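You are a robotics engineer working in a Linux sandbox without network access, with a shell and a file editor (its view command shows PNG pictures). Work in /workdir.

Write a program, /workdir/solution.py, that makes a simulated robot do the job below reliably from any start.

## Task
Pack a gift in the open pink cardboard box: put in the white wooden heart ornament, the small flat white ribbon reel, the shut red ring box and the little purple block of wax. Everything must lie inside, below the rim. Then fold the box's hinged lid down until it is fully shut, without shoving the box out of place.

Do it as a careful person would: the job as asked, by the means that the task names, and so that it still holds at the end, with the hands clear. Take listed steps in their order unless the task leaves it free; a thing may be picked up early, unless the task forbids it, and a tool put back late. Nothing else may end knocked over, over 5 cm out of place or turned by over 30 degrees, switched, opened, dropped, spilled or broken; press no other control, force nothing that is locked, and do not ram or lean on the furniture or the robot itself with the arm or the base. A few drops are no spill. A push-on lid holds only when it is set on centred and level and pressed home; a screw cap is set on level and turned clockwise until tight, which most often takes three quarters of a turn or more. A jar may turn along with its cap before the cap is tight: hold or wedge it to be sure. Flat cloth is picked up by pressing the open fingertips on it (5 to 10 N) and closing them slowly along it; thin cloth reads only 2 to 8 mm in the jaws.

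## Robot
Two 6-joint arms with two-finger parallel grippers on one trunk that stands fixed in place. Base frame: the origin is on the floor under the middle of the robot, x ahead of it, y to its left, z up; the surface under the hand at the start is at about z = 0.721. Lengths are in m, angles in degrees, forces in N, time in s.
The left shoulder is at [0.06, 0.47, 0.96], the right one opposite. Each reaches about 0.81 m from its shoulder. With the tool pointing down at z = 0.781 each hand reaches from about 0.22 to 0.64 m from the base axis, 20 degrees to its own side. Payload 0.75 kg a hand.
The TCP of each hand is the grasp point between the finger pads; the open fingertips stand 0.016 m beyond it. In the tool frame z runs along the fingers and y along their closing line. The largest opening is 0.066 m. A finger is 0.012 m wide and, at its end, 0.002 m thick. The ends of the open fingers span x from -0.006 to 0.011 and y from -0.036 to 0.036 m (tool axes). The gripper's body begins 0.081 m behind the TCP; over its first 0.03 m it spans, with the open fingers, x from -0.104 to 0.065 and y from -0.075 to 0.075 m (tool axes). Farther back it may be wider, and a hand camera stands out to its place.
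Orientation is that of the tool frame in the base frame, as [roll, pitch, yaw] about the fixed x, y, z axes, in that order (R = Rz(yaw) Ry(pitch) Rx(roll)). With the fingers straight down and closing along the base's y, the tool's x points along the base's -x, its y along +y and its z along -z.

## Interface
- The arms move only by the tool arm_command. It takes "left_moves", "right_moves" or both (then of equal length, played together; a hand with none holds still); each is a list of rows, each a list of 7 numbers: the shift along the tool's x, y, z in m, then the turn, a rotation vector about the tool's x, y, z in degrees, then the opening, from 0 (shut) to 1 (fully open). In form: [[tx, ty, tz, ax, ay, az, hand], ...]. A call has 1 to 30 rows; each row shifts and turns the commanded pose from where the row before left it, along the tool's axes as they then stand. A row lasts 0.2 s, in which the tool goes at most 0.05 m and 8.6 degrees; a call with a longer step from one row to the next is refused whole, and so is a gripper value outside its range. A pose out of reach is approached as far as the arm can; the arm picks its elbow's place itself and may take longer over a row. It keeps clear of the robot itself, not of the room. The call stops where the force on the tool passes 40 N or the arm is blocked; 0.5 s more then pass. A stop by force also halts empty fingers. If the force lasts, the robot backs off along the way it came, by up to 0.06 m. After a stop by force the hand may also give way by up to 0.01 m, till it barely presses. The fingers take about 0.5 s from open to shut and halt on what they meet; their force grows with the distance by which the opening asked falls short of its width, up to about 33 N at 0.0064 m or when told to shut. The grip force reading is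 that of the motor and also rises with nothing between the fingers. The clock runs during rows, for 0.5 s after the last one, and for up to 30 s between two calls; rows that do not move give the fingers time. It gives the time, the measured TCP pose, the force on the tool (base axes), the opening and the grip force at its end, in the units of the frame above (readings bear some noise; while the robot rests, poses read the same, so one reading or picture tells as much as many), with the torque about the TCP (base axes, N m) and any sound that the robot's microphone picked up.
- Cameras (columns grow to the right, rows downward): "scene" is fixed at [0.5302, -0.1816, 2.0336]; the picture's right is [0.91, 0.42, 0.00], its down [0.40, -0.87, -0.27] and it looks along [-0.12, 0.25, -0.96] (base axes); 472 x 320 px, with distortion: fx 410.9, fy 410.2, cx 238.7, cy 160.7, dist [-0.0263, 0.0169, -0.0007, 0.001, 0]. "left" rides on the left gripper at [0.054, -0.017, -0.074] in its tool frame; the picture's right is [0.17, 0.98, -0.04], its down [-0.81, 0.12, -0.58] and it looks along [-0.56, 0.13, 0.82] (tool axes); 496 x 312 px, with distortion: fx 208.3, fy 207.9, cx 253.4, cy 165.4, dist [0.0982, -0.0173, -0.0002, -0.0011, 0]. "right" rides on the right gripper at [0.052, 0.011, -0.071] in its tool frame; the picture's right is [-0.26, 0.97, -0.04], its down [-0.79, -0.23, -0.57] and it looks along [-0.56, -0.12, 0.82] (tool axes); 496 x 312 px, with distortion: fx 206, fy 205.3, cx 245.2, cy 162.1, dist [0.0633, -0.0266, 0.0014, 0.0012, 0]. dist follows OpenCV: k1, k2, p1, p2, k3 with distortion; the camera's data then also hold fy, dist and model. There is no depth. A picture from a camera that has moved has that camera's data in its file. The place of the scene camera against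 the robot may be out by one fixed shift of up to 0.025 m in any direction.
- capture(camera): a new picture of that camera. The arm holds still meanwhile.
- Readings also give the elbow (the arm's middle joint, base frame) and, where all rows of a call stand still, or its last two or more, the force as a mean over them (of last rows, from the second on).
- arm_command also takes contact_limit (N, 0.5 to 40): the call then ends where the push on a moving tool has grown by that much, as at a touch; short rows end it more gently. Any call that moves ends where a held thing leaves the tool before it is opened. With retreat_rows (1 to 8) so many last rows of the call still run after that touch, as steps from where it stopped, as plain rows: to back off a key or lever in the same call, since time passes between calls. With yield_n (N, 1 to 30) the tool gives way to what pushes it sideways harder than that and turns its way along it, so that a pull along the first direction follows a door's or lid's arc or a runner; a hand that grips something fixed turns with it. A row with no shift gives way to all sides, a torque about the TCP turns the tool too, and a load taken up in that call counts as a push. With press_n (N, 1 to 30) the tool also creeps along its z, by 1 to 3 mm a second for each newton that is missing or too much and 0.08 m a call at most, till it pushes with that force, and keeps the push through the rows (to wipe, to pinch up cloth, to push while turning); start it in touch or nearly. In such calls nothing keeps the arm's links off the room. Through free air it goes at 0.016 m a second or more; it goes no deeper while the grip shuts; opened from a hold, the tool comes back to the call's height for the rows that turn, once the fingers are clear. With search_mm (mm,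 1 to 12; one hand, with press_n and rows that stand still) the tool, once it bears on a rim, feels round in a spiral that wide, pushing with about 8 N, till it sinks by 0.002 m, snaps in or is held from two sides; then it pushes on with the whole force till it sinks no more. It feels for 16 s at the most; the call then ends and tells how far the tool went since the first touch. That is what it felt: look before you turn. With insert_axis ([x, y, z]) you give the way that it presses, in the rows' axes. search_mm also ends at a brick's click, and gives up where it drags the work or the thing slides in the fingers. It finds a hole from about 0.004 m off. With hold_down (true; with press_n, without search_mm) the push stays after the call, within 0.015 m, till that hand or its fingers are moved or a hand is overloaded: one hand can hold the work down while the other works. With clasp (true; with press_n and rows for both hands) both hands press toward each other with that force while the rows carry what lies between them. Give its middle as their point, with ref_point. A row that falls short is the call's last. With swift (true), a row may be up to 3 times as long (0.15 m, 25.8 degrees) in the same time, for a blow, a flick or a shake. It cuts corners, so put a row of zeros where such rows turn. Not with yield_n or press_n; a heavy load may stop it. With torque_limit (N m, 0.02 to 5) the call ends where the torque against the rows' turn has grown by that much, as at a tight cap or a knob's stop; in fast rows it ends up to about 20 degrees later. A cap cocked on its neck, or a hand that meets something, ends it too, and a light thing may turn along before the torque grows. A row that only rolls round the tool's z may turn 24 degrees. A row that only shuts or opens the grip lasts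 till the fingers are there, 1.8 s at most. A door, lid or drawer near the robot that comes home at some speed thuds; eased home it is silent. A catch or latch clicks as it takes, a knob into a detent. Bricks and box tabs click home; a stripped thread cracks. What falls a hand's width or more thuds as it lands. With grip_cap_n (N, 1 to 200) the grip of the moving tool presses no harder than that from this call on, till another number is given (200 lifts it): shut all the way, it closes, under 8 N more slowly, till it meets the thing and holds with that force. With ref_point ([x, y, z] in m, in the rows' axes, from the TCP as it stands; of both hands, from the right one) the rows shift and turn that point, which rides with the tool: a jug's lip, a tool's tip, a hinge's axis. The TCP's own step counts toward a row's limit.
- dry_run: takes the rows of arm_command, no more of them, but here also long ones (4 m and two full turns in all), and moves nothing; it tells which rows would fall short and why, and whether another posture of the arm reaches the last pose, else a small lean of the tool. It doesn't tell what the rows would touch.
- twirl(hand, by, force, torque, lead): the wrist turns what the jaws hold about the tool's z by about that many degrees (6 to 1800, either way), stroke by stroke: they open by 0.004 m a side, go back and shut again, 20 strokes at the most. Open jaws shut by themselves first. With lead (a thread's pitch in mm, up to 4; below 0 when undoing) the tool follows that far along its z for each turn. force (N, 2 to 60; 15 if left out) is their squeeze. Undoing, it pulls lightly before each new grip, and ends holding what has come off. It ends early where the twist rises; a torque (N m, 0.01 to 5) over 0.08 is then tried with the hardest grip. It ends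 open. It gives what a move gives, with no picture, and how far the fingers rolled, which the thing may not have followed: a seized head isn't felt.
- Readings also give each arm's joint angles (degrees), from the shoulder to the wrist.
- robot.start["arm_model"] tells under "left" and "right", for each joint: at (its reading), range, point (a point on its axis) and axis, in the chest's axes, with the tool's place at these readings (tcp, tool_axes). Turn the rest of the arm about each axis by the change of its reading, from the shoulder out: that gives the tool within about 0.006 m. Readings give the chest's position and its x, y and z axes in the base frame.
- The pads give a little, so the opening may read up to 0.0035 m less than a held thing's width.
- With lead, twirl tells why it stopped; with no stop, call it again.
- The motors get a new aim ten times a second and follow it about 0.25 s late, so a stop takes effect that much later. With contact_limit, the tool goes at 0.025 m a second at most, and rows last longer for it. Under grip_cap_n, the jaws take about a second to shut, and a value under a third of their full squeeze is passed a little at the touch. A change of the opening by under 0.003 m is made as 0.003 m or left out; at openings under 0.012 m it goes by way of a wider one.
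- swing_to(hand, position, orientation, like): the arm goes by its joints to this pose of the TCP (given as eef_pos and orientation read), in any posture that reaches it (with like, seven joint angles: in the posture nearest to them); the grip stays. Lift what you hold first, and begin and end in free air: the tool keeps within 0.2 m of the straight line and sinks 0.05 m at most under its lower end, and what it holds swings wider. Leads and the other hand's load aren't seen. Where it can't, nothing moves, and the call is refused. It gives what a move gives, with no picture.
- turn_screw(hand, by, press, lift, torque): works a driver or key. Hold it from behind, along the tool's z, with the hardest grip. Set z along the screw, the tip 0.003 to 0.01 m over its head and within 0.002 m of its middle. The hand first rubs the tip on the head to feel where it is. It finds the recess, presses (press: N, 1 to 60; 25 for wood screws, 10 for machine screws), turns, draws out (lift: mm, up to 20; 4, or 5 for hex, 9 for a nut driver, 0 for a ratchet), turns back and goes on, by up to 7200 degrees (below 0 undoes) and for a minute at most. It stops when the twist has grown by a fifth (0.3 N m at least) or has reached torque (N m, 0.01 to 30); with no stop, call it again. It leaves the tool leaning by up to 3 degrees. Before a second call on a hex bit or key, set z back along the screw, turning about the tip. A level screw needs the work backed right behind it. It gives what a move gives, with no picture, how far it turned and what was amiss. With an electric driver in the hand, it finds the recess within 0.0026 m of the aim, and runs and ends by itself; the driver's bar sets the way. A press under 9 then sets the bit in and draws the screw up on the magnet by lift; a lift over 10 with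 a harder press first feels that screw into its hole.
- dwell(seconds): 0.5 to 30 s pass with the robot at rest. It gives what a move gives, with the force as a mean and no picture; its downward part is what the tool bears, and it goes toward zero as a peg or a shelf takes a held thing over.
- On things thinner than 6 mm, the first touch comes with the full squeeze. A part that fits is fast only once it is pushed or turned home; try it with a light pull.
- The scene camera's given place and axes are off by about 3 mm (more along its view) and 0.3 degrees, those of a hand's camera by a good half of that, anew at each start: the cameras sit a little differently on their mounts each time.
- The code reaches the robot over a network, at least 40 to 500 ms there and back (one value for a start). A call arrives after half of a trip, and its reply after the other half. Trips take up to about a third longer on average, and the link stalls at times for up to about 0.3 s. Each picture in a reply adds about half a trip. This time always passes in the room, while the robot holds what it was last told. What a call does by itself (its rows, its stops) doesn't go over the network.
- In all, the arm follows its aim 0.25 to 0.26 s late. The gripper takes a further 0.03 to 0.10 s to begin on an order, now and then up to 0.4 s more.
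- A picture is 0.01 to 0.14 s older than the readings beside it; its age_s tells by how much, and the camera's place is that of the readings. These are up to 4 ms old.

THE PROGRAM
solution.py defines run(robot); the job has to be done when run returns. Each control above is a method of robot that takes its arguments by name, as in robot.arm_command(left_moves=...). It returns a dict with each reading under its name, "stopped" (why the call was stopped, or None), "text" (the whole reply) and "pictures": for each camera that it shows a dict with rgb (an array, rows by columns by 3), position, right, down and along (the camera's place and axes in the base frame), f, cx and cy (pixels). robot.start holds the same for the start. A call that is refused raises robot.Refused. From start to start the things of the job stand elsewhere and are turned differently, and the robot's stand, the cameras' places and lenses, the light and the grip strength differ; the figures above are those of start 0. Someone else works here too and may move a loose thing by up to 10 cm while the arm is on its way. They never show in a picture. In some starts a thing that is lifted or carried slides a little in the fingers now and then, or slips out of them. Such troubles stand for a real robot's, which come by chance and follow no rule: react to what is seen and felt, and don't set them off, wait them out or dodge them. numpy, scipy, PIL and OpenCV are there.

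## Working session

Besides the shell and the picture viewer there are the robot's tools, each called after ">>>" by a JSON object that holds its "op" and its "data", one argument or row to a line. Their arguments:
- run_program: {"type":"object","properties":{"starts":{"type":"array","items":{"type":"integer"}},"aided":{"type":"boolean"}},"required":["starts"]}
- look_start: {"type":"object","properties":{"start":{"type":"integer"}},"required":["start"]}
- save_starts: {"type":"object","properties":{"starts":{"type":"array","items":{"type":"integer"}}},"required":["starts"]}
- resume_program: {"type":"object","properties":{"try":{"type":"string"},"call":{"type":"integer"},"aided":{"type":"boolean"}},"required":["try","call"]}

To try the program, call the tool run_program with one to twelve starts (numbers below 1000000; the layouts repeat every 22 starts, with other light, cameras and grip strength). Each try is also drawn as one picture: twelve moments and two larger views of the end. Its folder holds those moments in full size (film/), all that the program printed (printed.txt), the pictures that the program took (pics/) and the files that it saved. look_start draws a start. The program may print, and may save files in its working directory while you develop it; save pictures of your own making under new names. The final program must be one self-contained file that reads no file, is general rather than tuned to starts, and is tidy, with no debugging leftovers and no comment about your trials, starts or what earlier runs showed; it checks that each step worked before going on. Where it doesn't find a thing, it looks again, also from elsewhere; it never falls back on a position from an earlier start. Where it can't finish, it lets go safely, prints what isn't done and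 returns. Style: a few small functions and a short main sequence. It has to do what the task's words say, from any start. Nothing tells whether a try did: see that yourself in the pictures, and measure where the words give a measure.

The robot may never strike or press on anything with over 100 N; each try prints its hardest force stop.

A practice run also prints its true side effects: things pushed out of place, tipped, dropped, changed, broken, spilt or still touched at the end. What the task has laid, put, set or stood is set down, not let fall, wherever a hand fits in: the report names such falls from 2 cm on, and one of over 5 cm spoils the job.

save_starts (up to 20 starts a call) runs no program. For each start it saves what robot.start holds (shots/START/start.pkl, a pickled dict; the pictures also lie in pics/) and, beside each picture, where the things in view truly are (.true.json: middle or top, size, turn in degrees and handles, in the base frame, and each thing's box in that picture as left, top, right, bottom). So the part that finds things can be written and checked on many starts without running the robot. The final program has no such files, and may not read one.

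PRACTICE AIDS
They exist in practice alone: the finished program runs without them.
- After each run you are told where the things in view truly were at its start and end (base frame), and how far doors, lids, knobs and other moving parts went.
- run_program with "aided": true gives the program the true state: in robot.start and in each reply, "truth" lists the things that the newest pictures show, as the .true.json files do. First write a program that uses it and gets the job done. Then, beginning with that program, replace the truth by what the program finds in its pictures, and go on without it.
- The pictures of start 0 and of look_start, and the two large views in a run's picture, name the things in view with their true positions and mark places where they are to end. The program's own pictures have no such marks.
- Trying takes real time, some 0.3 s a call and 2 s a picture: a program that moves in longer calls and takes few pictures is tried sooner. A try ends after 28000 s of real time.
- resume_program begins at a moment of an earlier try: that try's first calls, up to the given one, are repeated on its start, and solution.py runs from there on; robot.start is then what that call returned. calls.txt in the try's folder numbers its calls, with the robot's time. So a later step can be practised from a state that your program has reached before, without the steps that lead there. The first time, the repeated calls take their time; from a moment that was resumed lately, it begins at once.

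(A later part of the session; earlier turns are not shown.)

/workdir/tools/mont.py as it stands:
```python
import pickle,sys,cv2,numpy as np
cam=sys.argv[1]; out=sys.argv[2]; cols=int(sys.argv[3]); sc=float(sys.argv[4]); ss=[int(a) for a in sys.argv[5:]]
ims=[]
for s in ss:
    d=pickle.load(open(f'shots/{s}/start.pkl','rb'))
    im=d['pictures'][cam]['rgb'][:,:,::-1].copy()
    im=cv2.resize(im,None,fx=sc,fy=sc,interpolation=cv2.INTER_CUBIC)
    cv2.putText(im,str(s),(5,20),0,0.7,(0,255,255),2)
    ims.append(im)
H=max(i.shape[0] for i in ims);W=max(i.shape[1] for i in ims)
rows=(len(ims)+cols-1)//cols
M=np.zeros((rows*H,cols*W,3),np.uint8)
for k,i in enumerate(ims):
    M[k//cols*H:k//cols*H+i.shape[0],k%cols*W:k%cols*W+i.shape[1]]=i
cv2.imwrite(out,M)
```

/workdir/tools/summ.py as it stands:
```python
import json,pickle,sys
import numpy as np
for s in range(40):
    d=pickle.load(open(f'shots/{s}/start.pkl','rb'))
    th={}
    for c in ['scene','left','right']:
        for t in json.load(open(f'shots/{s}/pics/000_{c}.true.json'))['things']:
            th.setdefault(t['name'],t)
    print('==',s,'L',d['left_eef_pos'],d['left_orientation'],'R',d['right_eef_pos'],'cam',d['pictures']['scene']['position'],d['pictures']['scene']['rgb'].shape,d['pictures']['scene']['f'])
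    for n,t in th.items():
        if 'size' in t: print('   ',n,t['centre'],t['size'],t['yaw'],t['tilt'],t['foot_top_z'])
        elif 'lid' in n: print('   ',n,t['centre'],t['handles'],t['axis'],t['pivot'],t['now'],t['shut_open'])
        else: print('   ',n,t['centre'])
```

View /workdir/view/a.png

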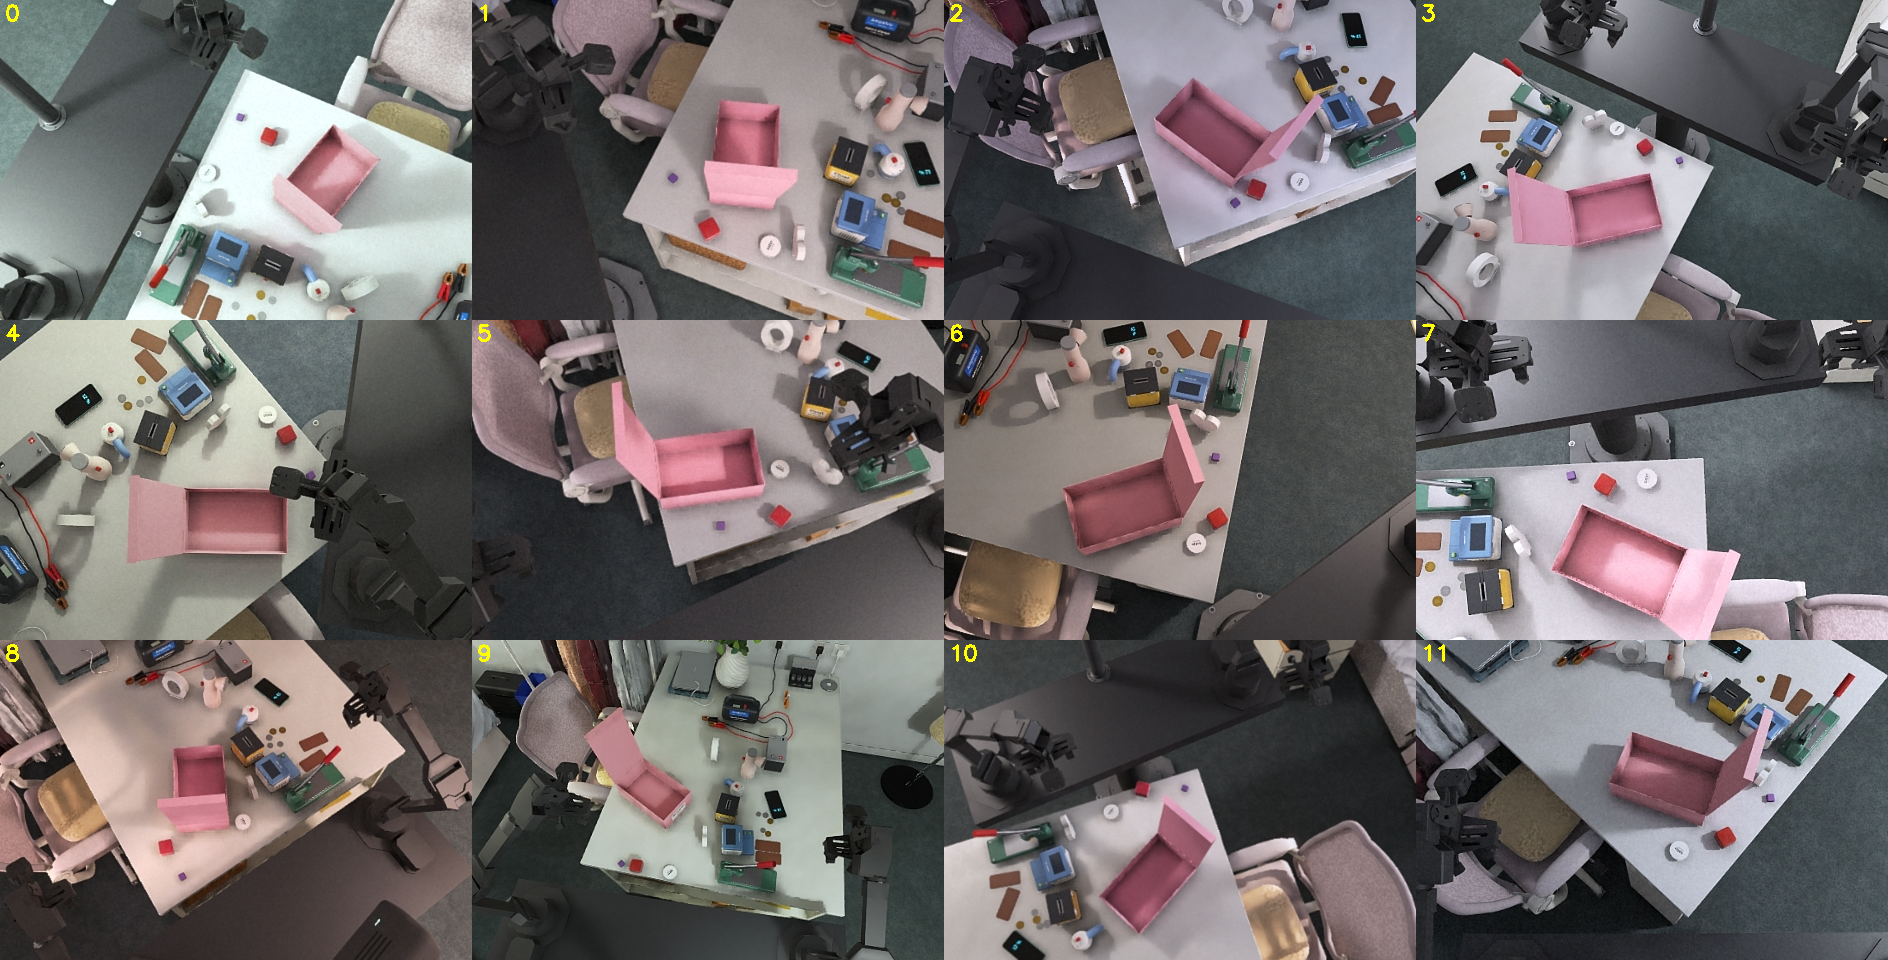

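View /workdir/view/b.png

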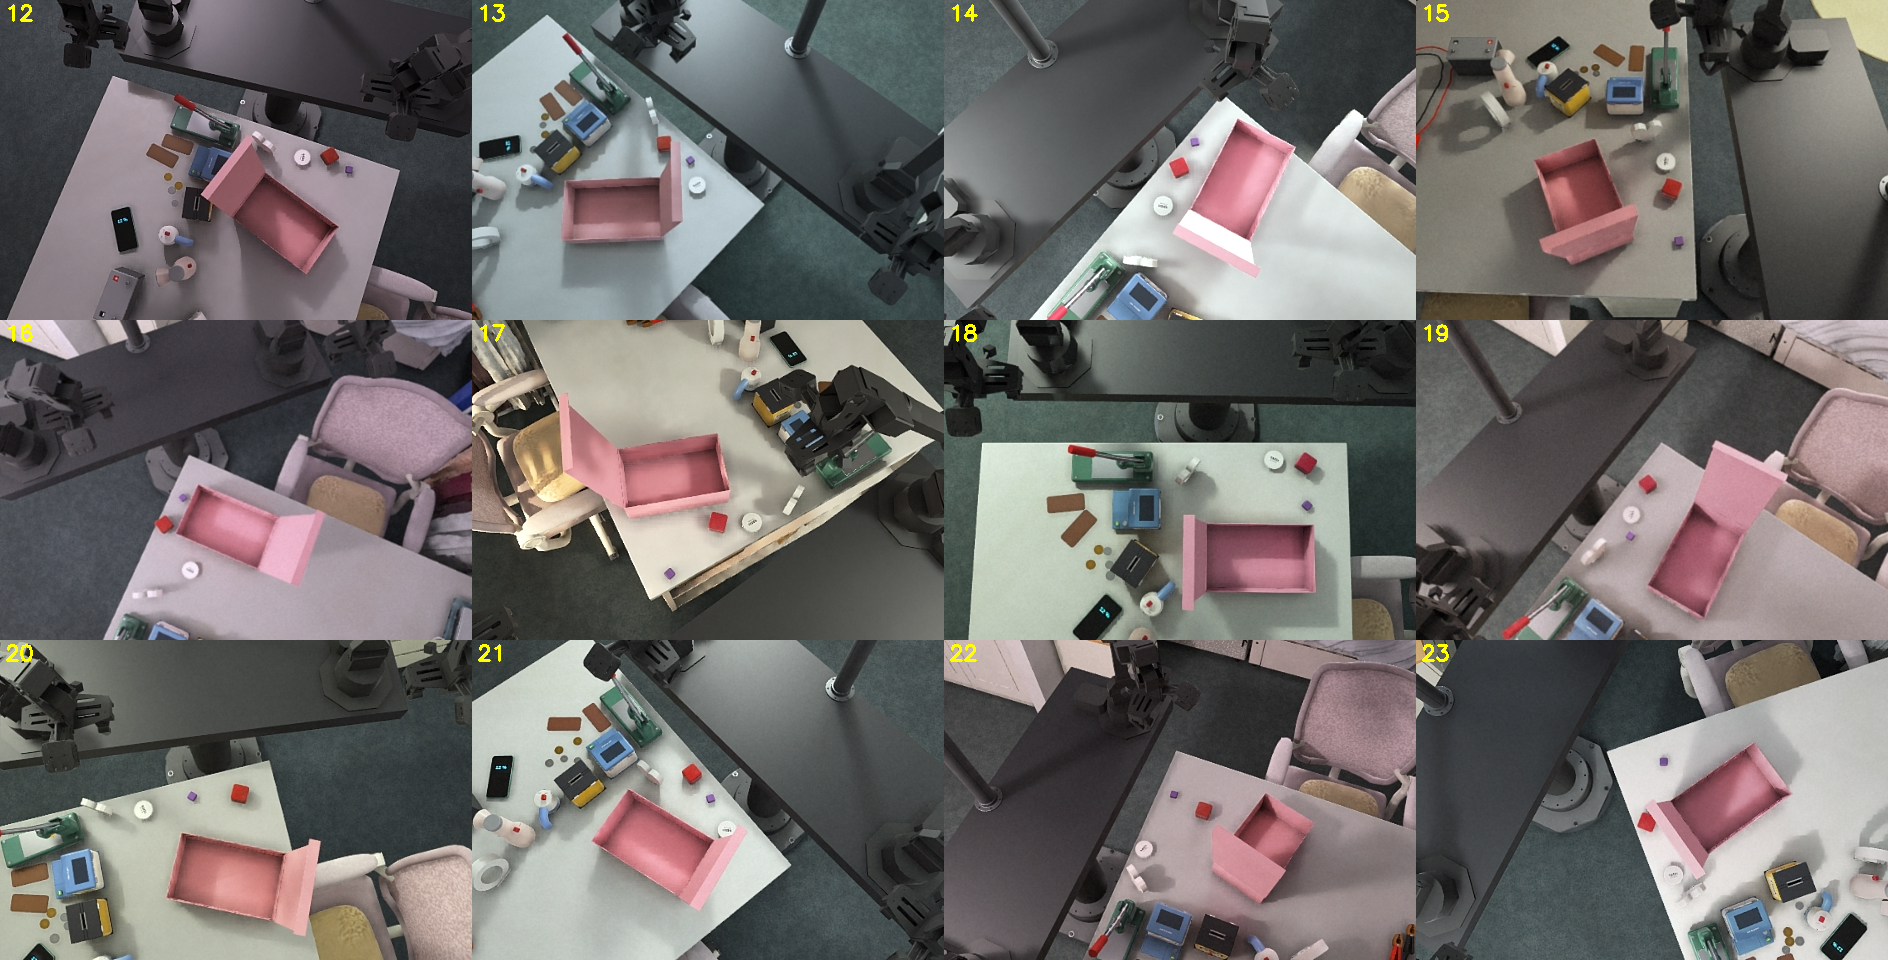

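```bash
cd /workdir; python3 tools/mont.py left view/a.png 4 1 0 1 2 4 6 8 9 11 12 14 18 22; python3 tools/mont.py right view/b.png 4 1 3 5 7 10 13 15 16 17 19 20 21 8; python3 tools/summ.py | grep -E "==|heart|shoe box \[|reel|ring|wax" | tail -90
```

```text
    wax melt [0.407, 0.019, 0.732] [0.024, 0.024, 0.014] 145.0 0 [0.725, 0.739]
== 25 L [0.3006, 0.4703, 1.1574] [179.9, -0.5, 179.9] R [0.3005, -0.47, 1.1574] cam [ 0.6227 -0.0044  1.9194] (320, 472, 3) 314.7
    heart ornament [0.304, -0.205, 0.754] [0.094, 0.022, 0.083] -34.0 0 [0.712, 0.795]
    shoe box [0.566, 0.026, 0.76] [0.18, 0.29, 0.095] -140.0 0 [0.712, 0.807]
    ribbon reel [0.284, -0.124, 0.719] [0.056, 0.056, 0.014] -13.0 0 [0.712, 0.726]
    ring box [0.306, 0.006, 0.722] [0.048, 0.048, 0.02] 65.0 0 [0.712, 0.732]
    wax melt [0.29, 0.141, 0.719] [0.024, 0.024, 0.014] -40.0 0 [0.712, 0.726]
== 26 L [0.2527, 0.3686, 1.1982] [179.9, -0.4, 180.0] R [0.3002, -0.4699, 1.1572] cam [ 0.6718 -0.0609  1.9787] (320, 472, 3) 298.6
    heart ornament [0.548, 0.078, 0.757] [0.094, 0.022, 0.083] -125.0 0 [0.716, 0.798]
    shoe box [0.448, 0.37, 0.763] [0.18, 0.29, 0.095] -81.0 0 [0.716, 0.811]
    ribbon reel [0.404, 0.036, 0.723] [0.056, 0.056, 0.014] 15.0 0 [0.716, 0.73]
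    ring box [0.338, 0.092, 0.726] [0.048, 0.048, 0.02] -55.0 0 [0.716, 0.736]
    wax melt [0.246, 0.199, 0.723] [0.024, 0.024, 0.014] 41.0 0 [0.716, 0.73]
== 27 L [0.3004, 0.4703, 1.1579] [-179.9, -0.4, -180.0] R [0.3006, -0.4708, 1.157] cam [ 0.5887 -0.2453  1.8832] (320, 472, 3) 360.9
    heart ornament [0.363, -0.282, 0.759] [0.094, 0.022, 0.083] 25.0 0 [0.717, 0.8]
    shoe box [0.513, 0.028, 0.765] [0.18, 0.29, 0.095] -16.0 0 [0.717, 0.812]
    ribbon reel [0.44, -0.176, 0.724] [0.056, 0.056, 0.014] 29.0 0 [0.717, 0.731]
    ring box [0.306, -0.105, 0.727] [0.048, 0.048, 0.02] -155.0 0 [0.717, 0.737]
    wax melt [0.353, 0.059, 0.724] [0.024, 0.024, 0.014] 158.0 0 [0.717, 0.731]
== 28 L [0.2998, 0.4705, 1.157] [180.0, -0.6, 179.9] R [0.3004, -0.4705, 1.1575] cam [ 0.2953 -0.3224  1.9125] (320, 472, 3) 410.9
    heart ornament [0.696, -0.197, 0.768] [0.094, 0.022, 0.083] -151.0 0 [0.727, 0.81]
    shoe box [0.606, 0.147, 0.774] [0.18, 0.29, 0.095] 164.0 0 [0.727, 0.822]
    ribbon reel [0.41, 0.03, 0.734] [0.056, 0.056, 0.014] 61.0 0 [0.727, 0.741]
    ring box [0.434, -0.058, 0.737] [0.048, 0.048, 0.02] 177.0 0 [0.727, 0.747]
    wax melt [0.592, -0.168, 0.734] [0.024, 0.024, 0.014] 46.0 0 [0.727, 0.741]
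== 29 L [0.3004, 0.4704, 1.1573] [-179.9, -0.5, -180.0] R [0.3002, -0.4706, 1.1578] cam [ 0.6079 -0.1692  1.9326] (320, 472, 3) 339.6
    heart ornament [0.469, -0.269, 0.764] [0.094, 0.022, 0.083] -156.0 0 [0.722, 0.805]
    shoe box [0.559, -0.014, 0.77] [0.18, 0.29, 0.095] -33.0 0 [0.722, 0.817]
    ribbon reel [0.35, 0.086, 0.729] [0.056, 0.056, 0.014] 158.0 0 [0.722, 0.736]
    wax melt [0.305, -0.119, 0.729] [0.024, 0.024, 0.014] -84.0 0 [0.722, 0.736]
== 30 L [0.3, 0.4698, 1.1577] [179.9, -0.4, -179.9] R [0.2518, -0.1448, 1.207] cam [0.5257 0.1091 1.8798] (320, 472, 3) 323.5
    heart ornament [0.432, -0.192, 0.766] [0.094, 0.022, 0.083] -16.0 0 [0.725, 0.808]
    shoe box [0.536, -0.042, 0.773] [0.18, 0.29, 0.095] 60.0 0 [0.725, 0.82]
    ribbon reel [0.356, -0.101, 0.732] [0.056, 0.056, 0.014] 167.0 0 [0.725, 0.739]
    ring box [0.427, 0.173, 0.735] [0.048, 0.048, 0.02] -22.0 0 [0.725, 0.745]
    wax melt [0.313, 0.181, 0.732] [0.024, 0.024, 0.014] 85.0 0 [0.725, 0.739]
== 31 L [0.2685, 0.232, 1.2019] [179.5, -0.4, -180.0] R [0.3003, -0.4707, 1.1581] cam [0.6994 0.0555 2.0396] (320, 472, 3) 339.4
    heart ornament [0.466, -0.068, 0.762] [0.094, 0.022, 0.083] -173.0 0 [0.72, 0.803]
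    shoe box [0.643, 0.187, 0.768] [0.18, 0.29, 0.095] -31.0 0 [0.72, 0.815]
    ribbon reel [0.304, 0.055, 0.727] [0.056, 0.056, 0.014] 147.0 0 [0.72, 0.734]
    ring box [0.308, 0.196, 0.73] [0.048, 0.048, 0.02] 87.0 0 [0.72, 0.74]
    wax melt [0.312, 0.265, 0.727] [0.024, 0.024, 0.014] -37.0 0 [0.72, 0.734]
== 32 L [0.3, 0.4692, 1.1577] [179.9, -0.4, -179.9] R [0.2744, -0.2252, 1.2057] cam [ 0.6485 -0.1647  1.8828] (320, 472, 3) 300.1
    heart ornament [0.296, -0.324, 0.765] [0.094, 0.022, 0.083] 180.0 0 [0.724, 0.807]
    shoe box [0.592, -0.135, 0.772] [0.18, 0.29, 0.095] 25.0 0 [0.724, 0.819]
    ribbon reel [0.293, -0.162, 0.731] [0.056, 0.056, 0.014] 118.0 0 [0.724, 0.738]
    ring box [0.262, -0.024, 0.734] [0.048, 0.048, 0.02] 141.0 0 [0.724, 0.744]
    wax melt [0.319, 0.124, 0.731] [0.024, 0.024, 0.014] 134.0 0 [0.724, 0.738]
== 33 L [0.3003, 0.4696, 1.1578] [180.0, -0.4, -179.9] R [0.3004, -0.4706, 1.1576] cam [0.3774 0.1047 1.9554] (320, 472, 3) 427.6
    heart ornament [0.639, -0.206, 0.768] [0.094, 0.022, 0.083] -41.0 0 [0.727, 0.81]
    shoe box [0.624, 0.09, 0.774] [0.18, 0.29, 0.095] 160.0 0 [0.727, 0.822]
    ribbon reel [0.413, 0.056, 0.734] [0.056, 0.056, 0.014] 47.0 0 [0.727, 0.741]
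    ring box [0.448, -0.078, 0.737] [0.048, 0.048, 0.02] 116.0 0 [0.727, 0.747]
    wax melt [0.577, -0.227, 0.734] [0.024, 0.024, 0.014] -178.0 0 [0.727, 0.741]
== 34 L [0.3035, 0.1839, 1.2033] [179.5, -0.4, 180.0] R [0.3004, -0.47, 1.1577] cam [0.7073 0.0288 1.9308] (320, 472, 3) 309.6
    heart ornament [0.353, -0.048, 0.763] [0.094, 0.022, 0.083] 62.0 0 [0.722, 0.805]
    shoe box [0.597, 0.075, 0.769] [0.18, 0.29, 0.095] 156.0 0 [0.722, 0.817]
    ribbon reel [0.363, 0.095, 0.729] [0.056, 0.056, 0.014] -2.0 0 [0.722, 0.736]
    ring box [0.339, 0.185, 0.732] [0.048, 0.048, 0.02] 44.0 0 [0.722, 0.742]
    wax melt [0.367, 0.263, 0.729] [0.024, 0.024, 0.014] -85.0 0 [0.722, 0.736]
== 35 L [0.2997, 0.4705, 1.1574] [-180.0, -0.5, 180.0] R [0.2978, -0.1926, 1.2065] cam [0.7275 0.3206 2.223 ] (320, 472, 3) 431.9
    heart ornament [0.269, -0.24, 0.766] [0.094, 0.022, 0.083] 57.0 0 [0.725, 0.808]
    shoe box [0.59, -0.104, 0.773] [0.18, 0.29, 0.095] 42.0 0 [0.725, 0.82]
    ribbon reel [0.359, 0.031, 0.732] [0.056, 0.056, 0.014] 157.0 0 [0.725, 0.739]
    ring box [0.322, -0.141, 0.735] [0.048, 0.048, 0.02] -134.0 0 [0.725, 0.745]
    wax melt [0.307, -0.042, 0.732] [0.024, 0.024, 0.014] -103.0 0 [0.725, 0.739]
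== 36 L [0.2833, 0.2134, 1.2038] [179.6, -0.4, -180.0] R [0.3004, -0.4702, 1.1574] cam [0.3265 0.0311 1.9693] (320, 472, 3) 410.9
    heart ornament [0.403, -0.208, 0.763] [0.094, 0.022, 0.083] -142.0 0 [0.722, 0.805]
    shoe box [0.445, 0.147, 0.77] [0.18, 0.29, 0.095] -163.0 0 [0.722, 0.817]
    ribbon reel [0.335, -0.058, 0.729] [0.056, 0.056, 0.014] -149.0 0 [0.722, 0.736]
    ring box [0.29, 0.052, 0.732] [0.048, 0.048, 0.02] 159.0 0 [0.722, 0.742]
    wax melt [0.267, 0.142, 0.729] [0.024, 0.024, 0.014] 56.0 0 [0.722, 0.736]
== 37 L [0.3005, 0.4697, 1.1889] [-180.0, -0.5, -180.0] R [0.2807, -0.2171, 1.1935] cam [0.6018 0.067  1.8864] (320, 472, 3) 312.7
    heart ornament [0.424, -0.272, 0.753] [0.094, 0.022, 0.083] -171.0 0 [0.712, 0.795]
    shoe box [0.61, -0.064, 0.76] [0.18, 0.29, 0.095] 18.0 0 [0.712, 0.807]
    ribbon reel [0.373, -0.183, 0.719] [0.056, 0.056, 0.014] -101.0 0 [0.712, 0.726]
    ring box [0.364, -0.091, 0.722] [0.048, 0.048, 0.02] 63.0 0 [0.712, 0.732]
    wax melt [0.357, 0.058, 0.719] [0.024, 0.024, 0.014] -178.0 0 [0.712, 0.726]
== 38 L [0.3008, 0.4694, 1.1951] [179.8, -0.5, -180.0] R [0.2566, -0.1361, 1.1982] cam [0.6465 0.1795 1.8947] (320, 472, 3) 372.8
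    heart ornament [0.639, -0.25, 0.758] [0.094, 0.022, 0.083] -106.0 0 [0.717, 0.8]
    shoe box [0.531, 0.068, 0.765] [0.18, 0.29, 0.095] -44.0 0 [0.717, 0.812]
    ribbon reel [0.617, -0.102, 0.724] [0.056, 0.056, 0.014] -141.0 0 [0.717, 0.731]
    ring box [0.441, -0.133, 0.727] [0.048, 0.048, 0.02] -73.0 0 [0.717, 0.737]
    wax melt [0.372, -0.044, 0.724] [0.024, 0.024, 0.014] -70.0 0 [0.717, 0.731]
== 39 L [0.2999, 0.4698, 1.1581] [179.9, -0.4, -179.9] R [0.2998, -0.4701, 1.1572] cam [0.1447 0.1968 1.9091] (320, 472, 3) 410.9
    heart ornament [0.28, -0.248, 0.764] [0.094, 0.022, 0.083] -68.0 0 [0.722, 0.805]
    shoe box [0.535, -0.014, 0.77] [0.18, 0.29, 0.095] -25.0 0 [0.722, 0.817]
    ribbon reel [0.303, -0.124, 0.729] [0.056, 0.056, 0.014] 83.0 0 [0.722, 0.736]
    ring box [0.356, -0.043, 0.732] [0.048, 0.048, 0.02] 41.0 0 [0.722, 0.742]
    wax melt [0.317, 0.147, 0.729] [0.024, 0.024, 0.014] 97.0 0 [0.722, 0.736]
```

View /workdir/view/a.png

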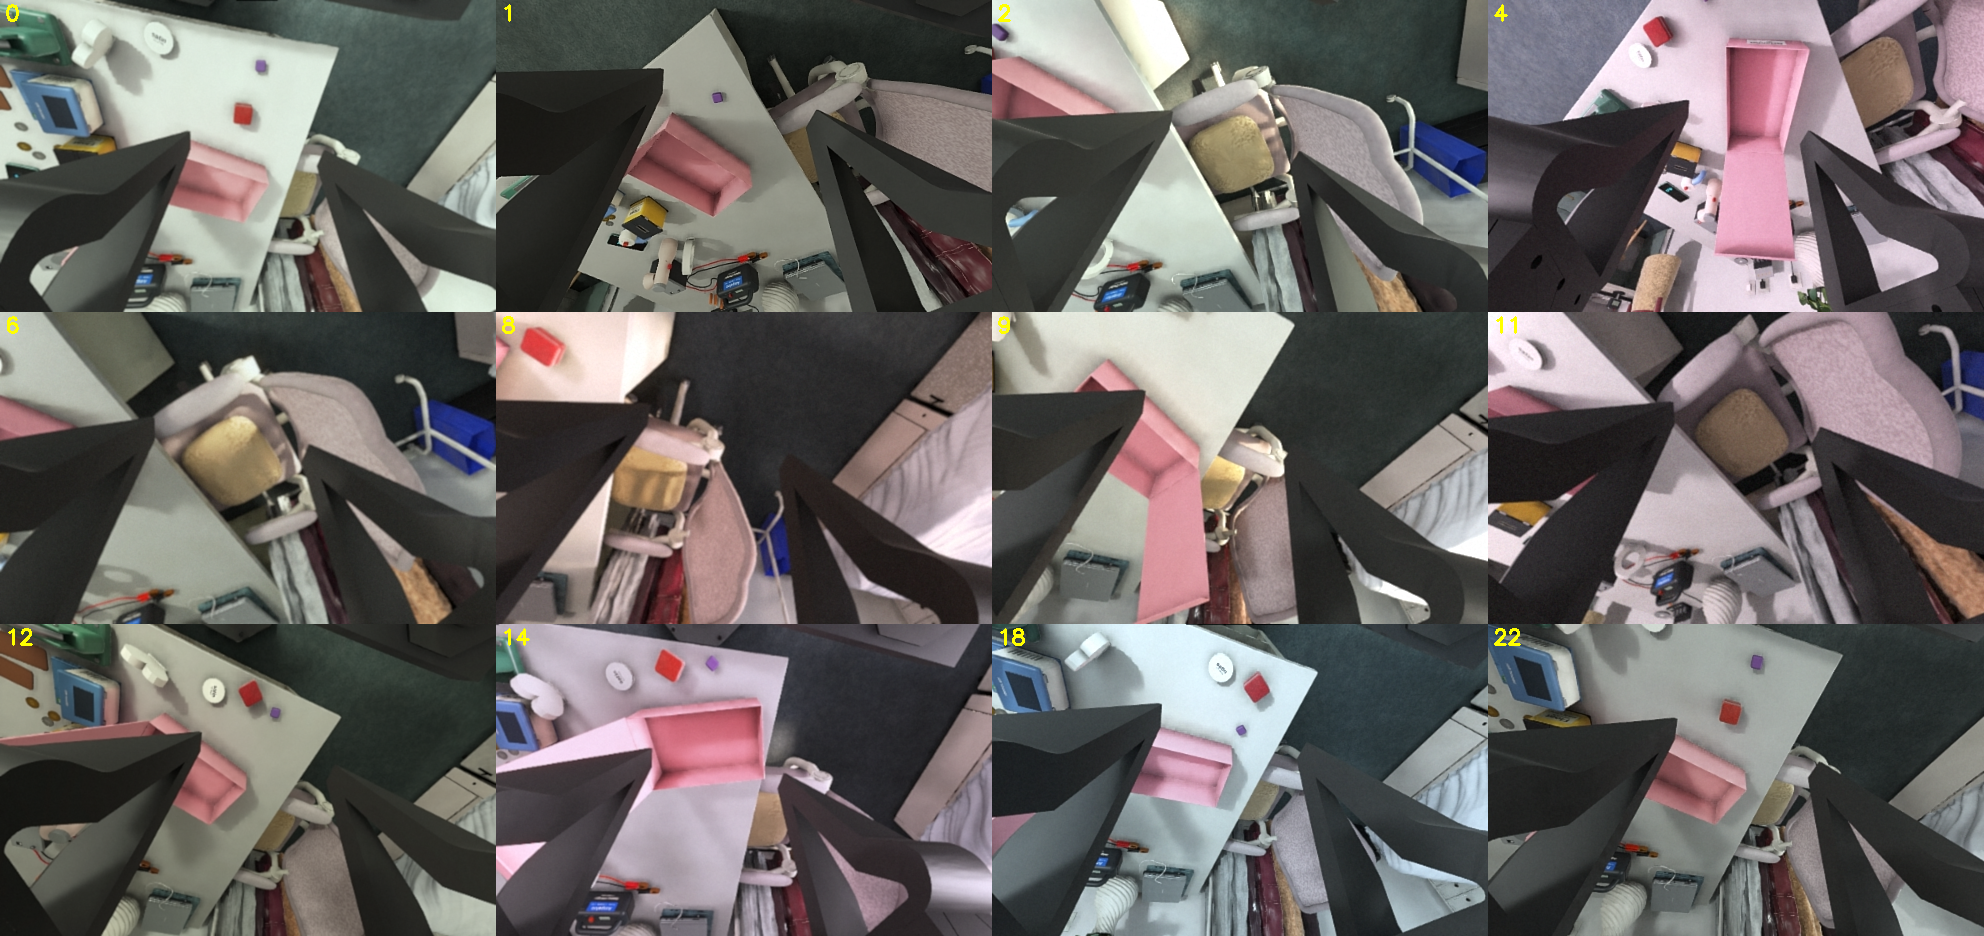

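View /workdir/view/b.png

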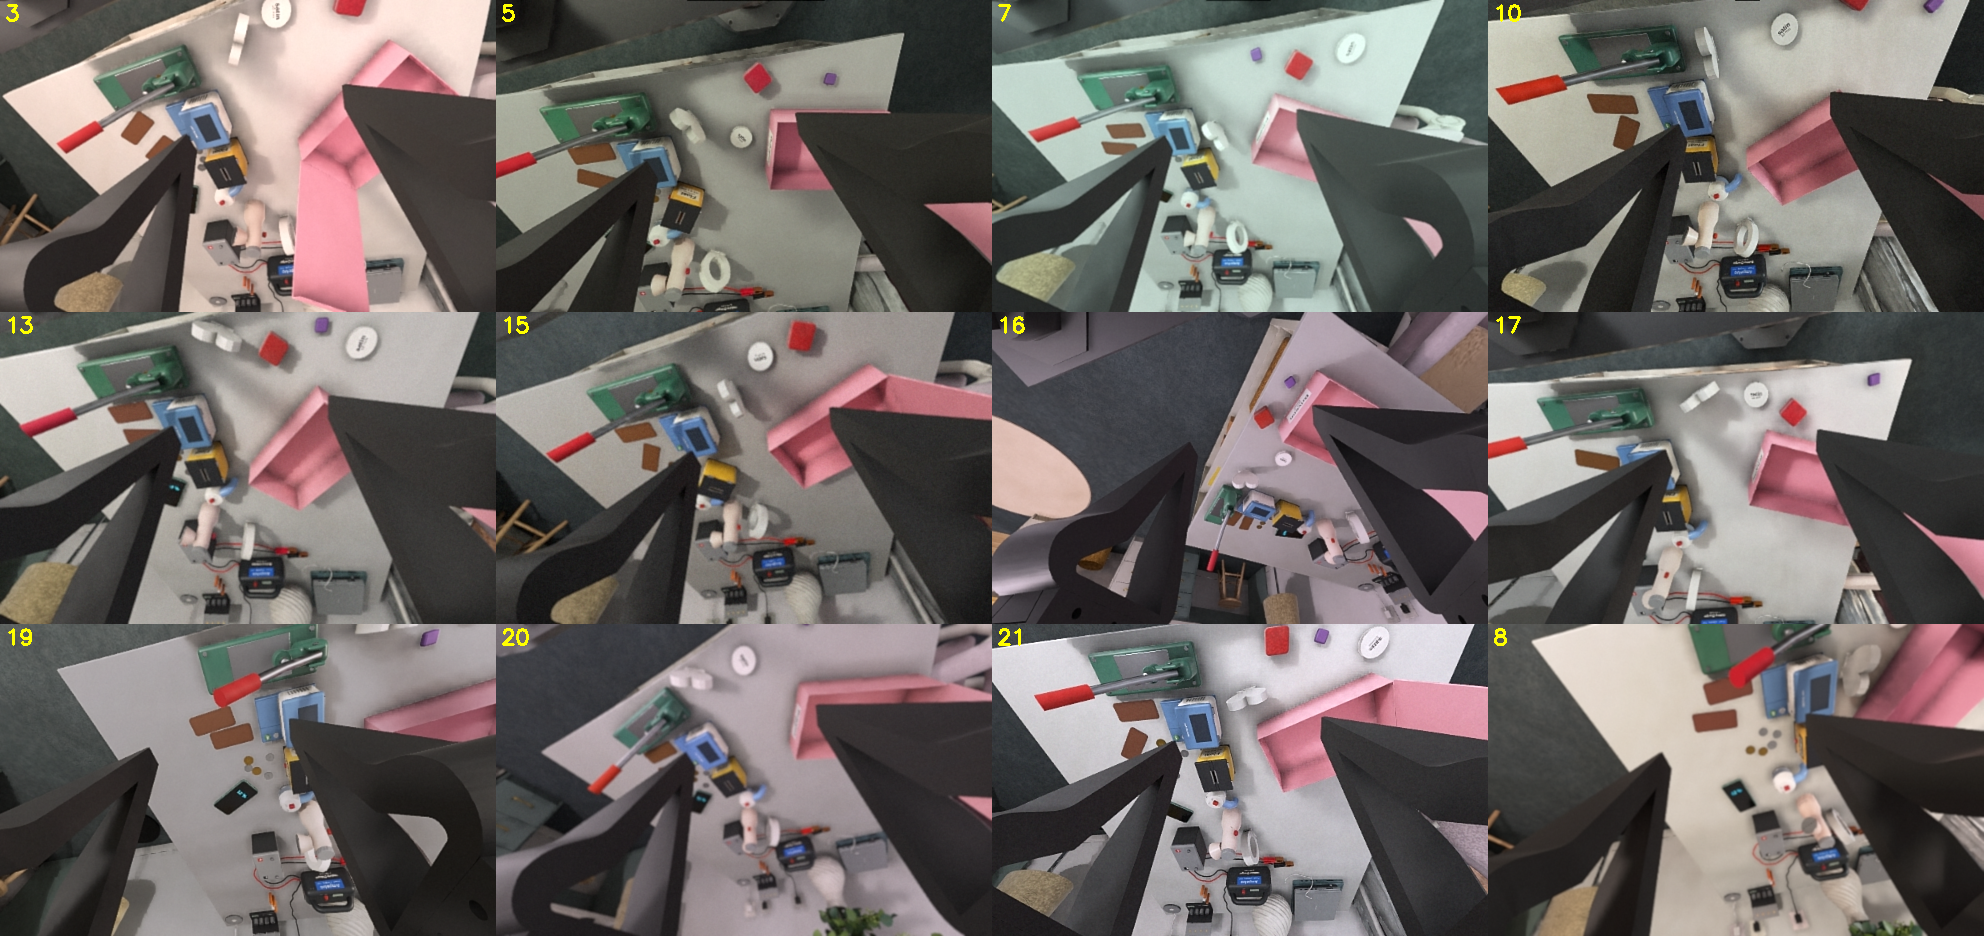

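```bash
cd /workdir; cat > tools/crops.py <<'E'
import pickle,sys,cv2,json,numpy as np
name=sys.argv[1]; cams=sys.argv[2].split(','); out=sys.argv[3]; R=int(sys.argv[4]); Z=int(sys.argv[5])
ims=[]
for s in range(40):
    d=pickle.load(open(f'shots/{s}/start.pkl','rb'))
    for c in cams:
        for t in json.load(open(f'shots/{s}/pics/000_{c}.true.json'))['things']:
            if t['name']==name and 'box' in t:
                im=d['pictures'][c]['rgb'][:,:,::-1]
                im=cv2.copyMakeBorder(im,100,100,100,100,0)
                b=t['box'];cx=(b[0]+b[2])//2+100;cy=(b[1]+b[3])//2+100
                cr=im[cy-R:cy+R,cx-R:cx+R]
                if cr.shape[:2]!=(2*R,2*R): continue
                cr=cv2.resize(cr,None,fx=Z,fy=Z,interpolation=cv2.INTER_CUBIC)
                cv2.putText(cr,f'{s}{c[0]}',(2,14),0,0.5,(0,255,255),1)
                ims.append(cr)
S=2*R*Z;cols=1900//S
ims=ims[:cols*(1300//S)]
rows=(len(ims)+cols-1)//cols
M=np.zeros((rows*S,cols*S,3),np.uint8)
for k,i in enumerate(ims): M[k//cols*S:k//cols*S+S,k%cols*S:k%cols*S+S]=i
cv2.imwrite(out,M)
E
python3 tools/crops.py "heart ornament" left,right view/a.png 38 4; python3 tools/crops.py "heart ornament" scene view/b.png 28 4
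```

```text
(no output)
```

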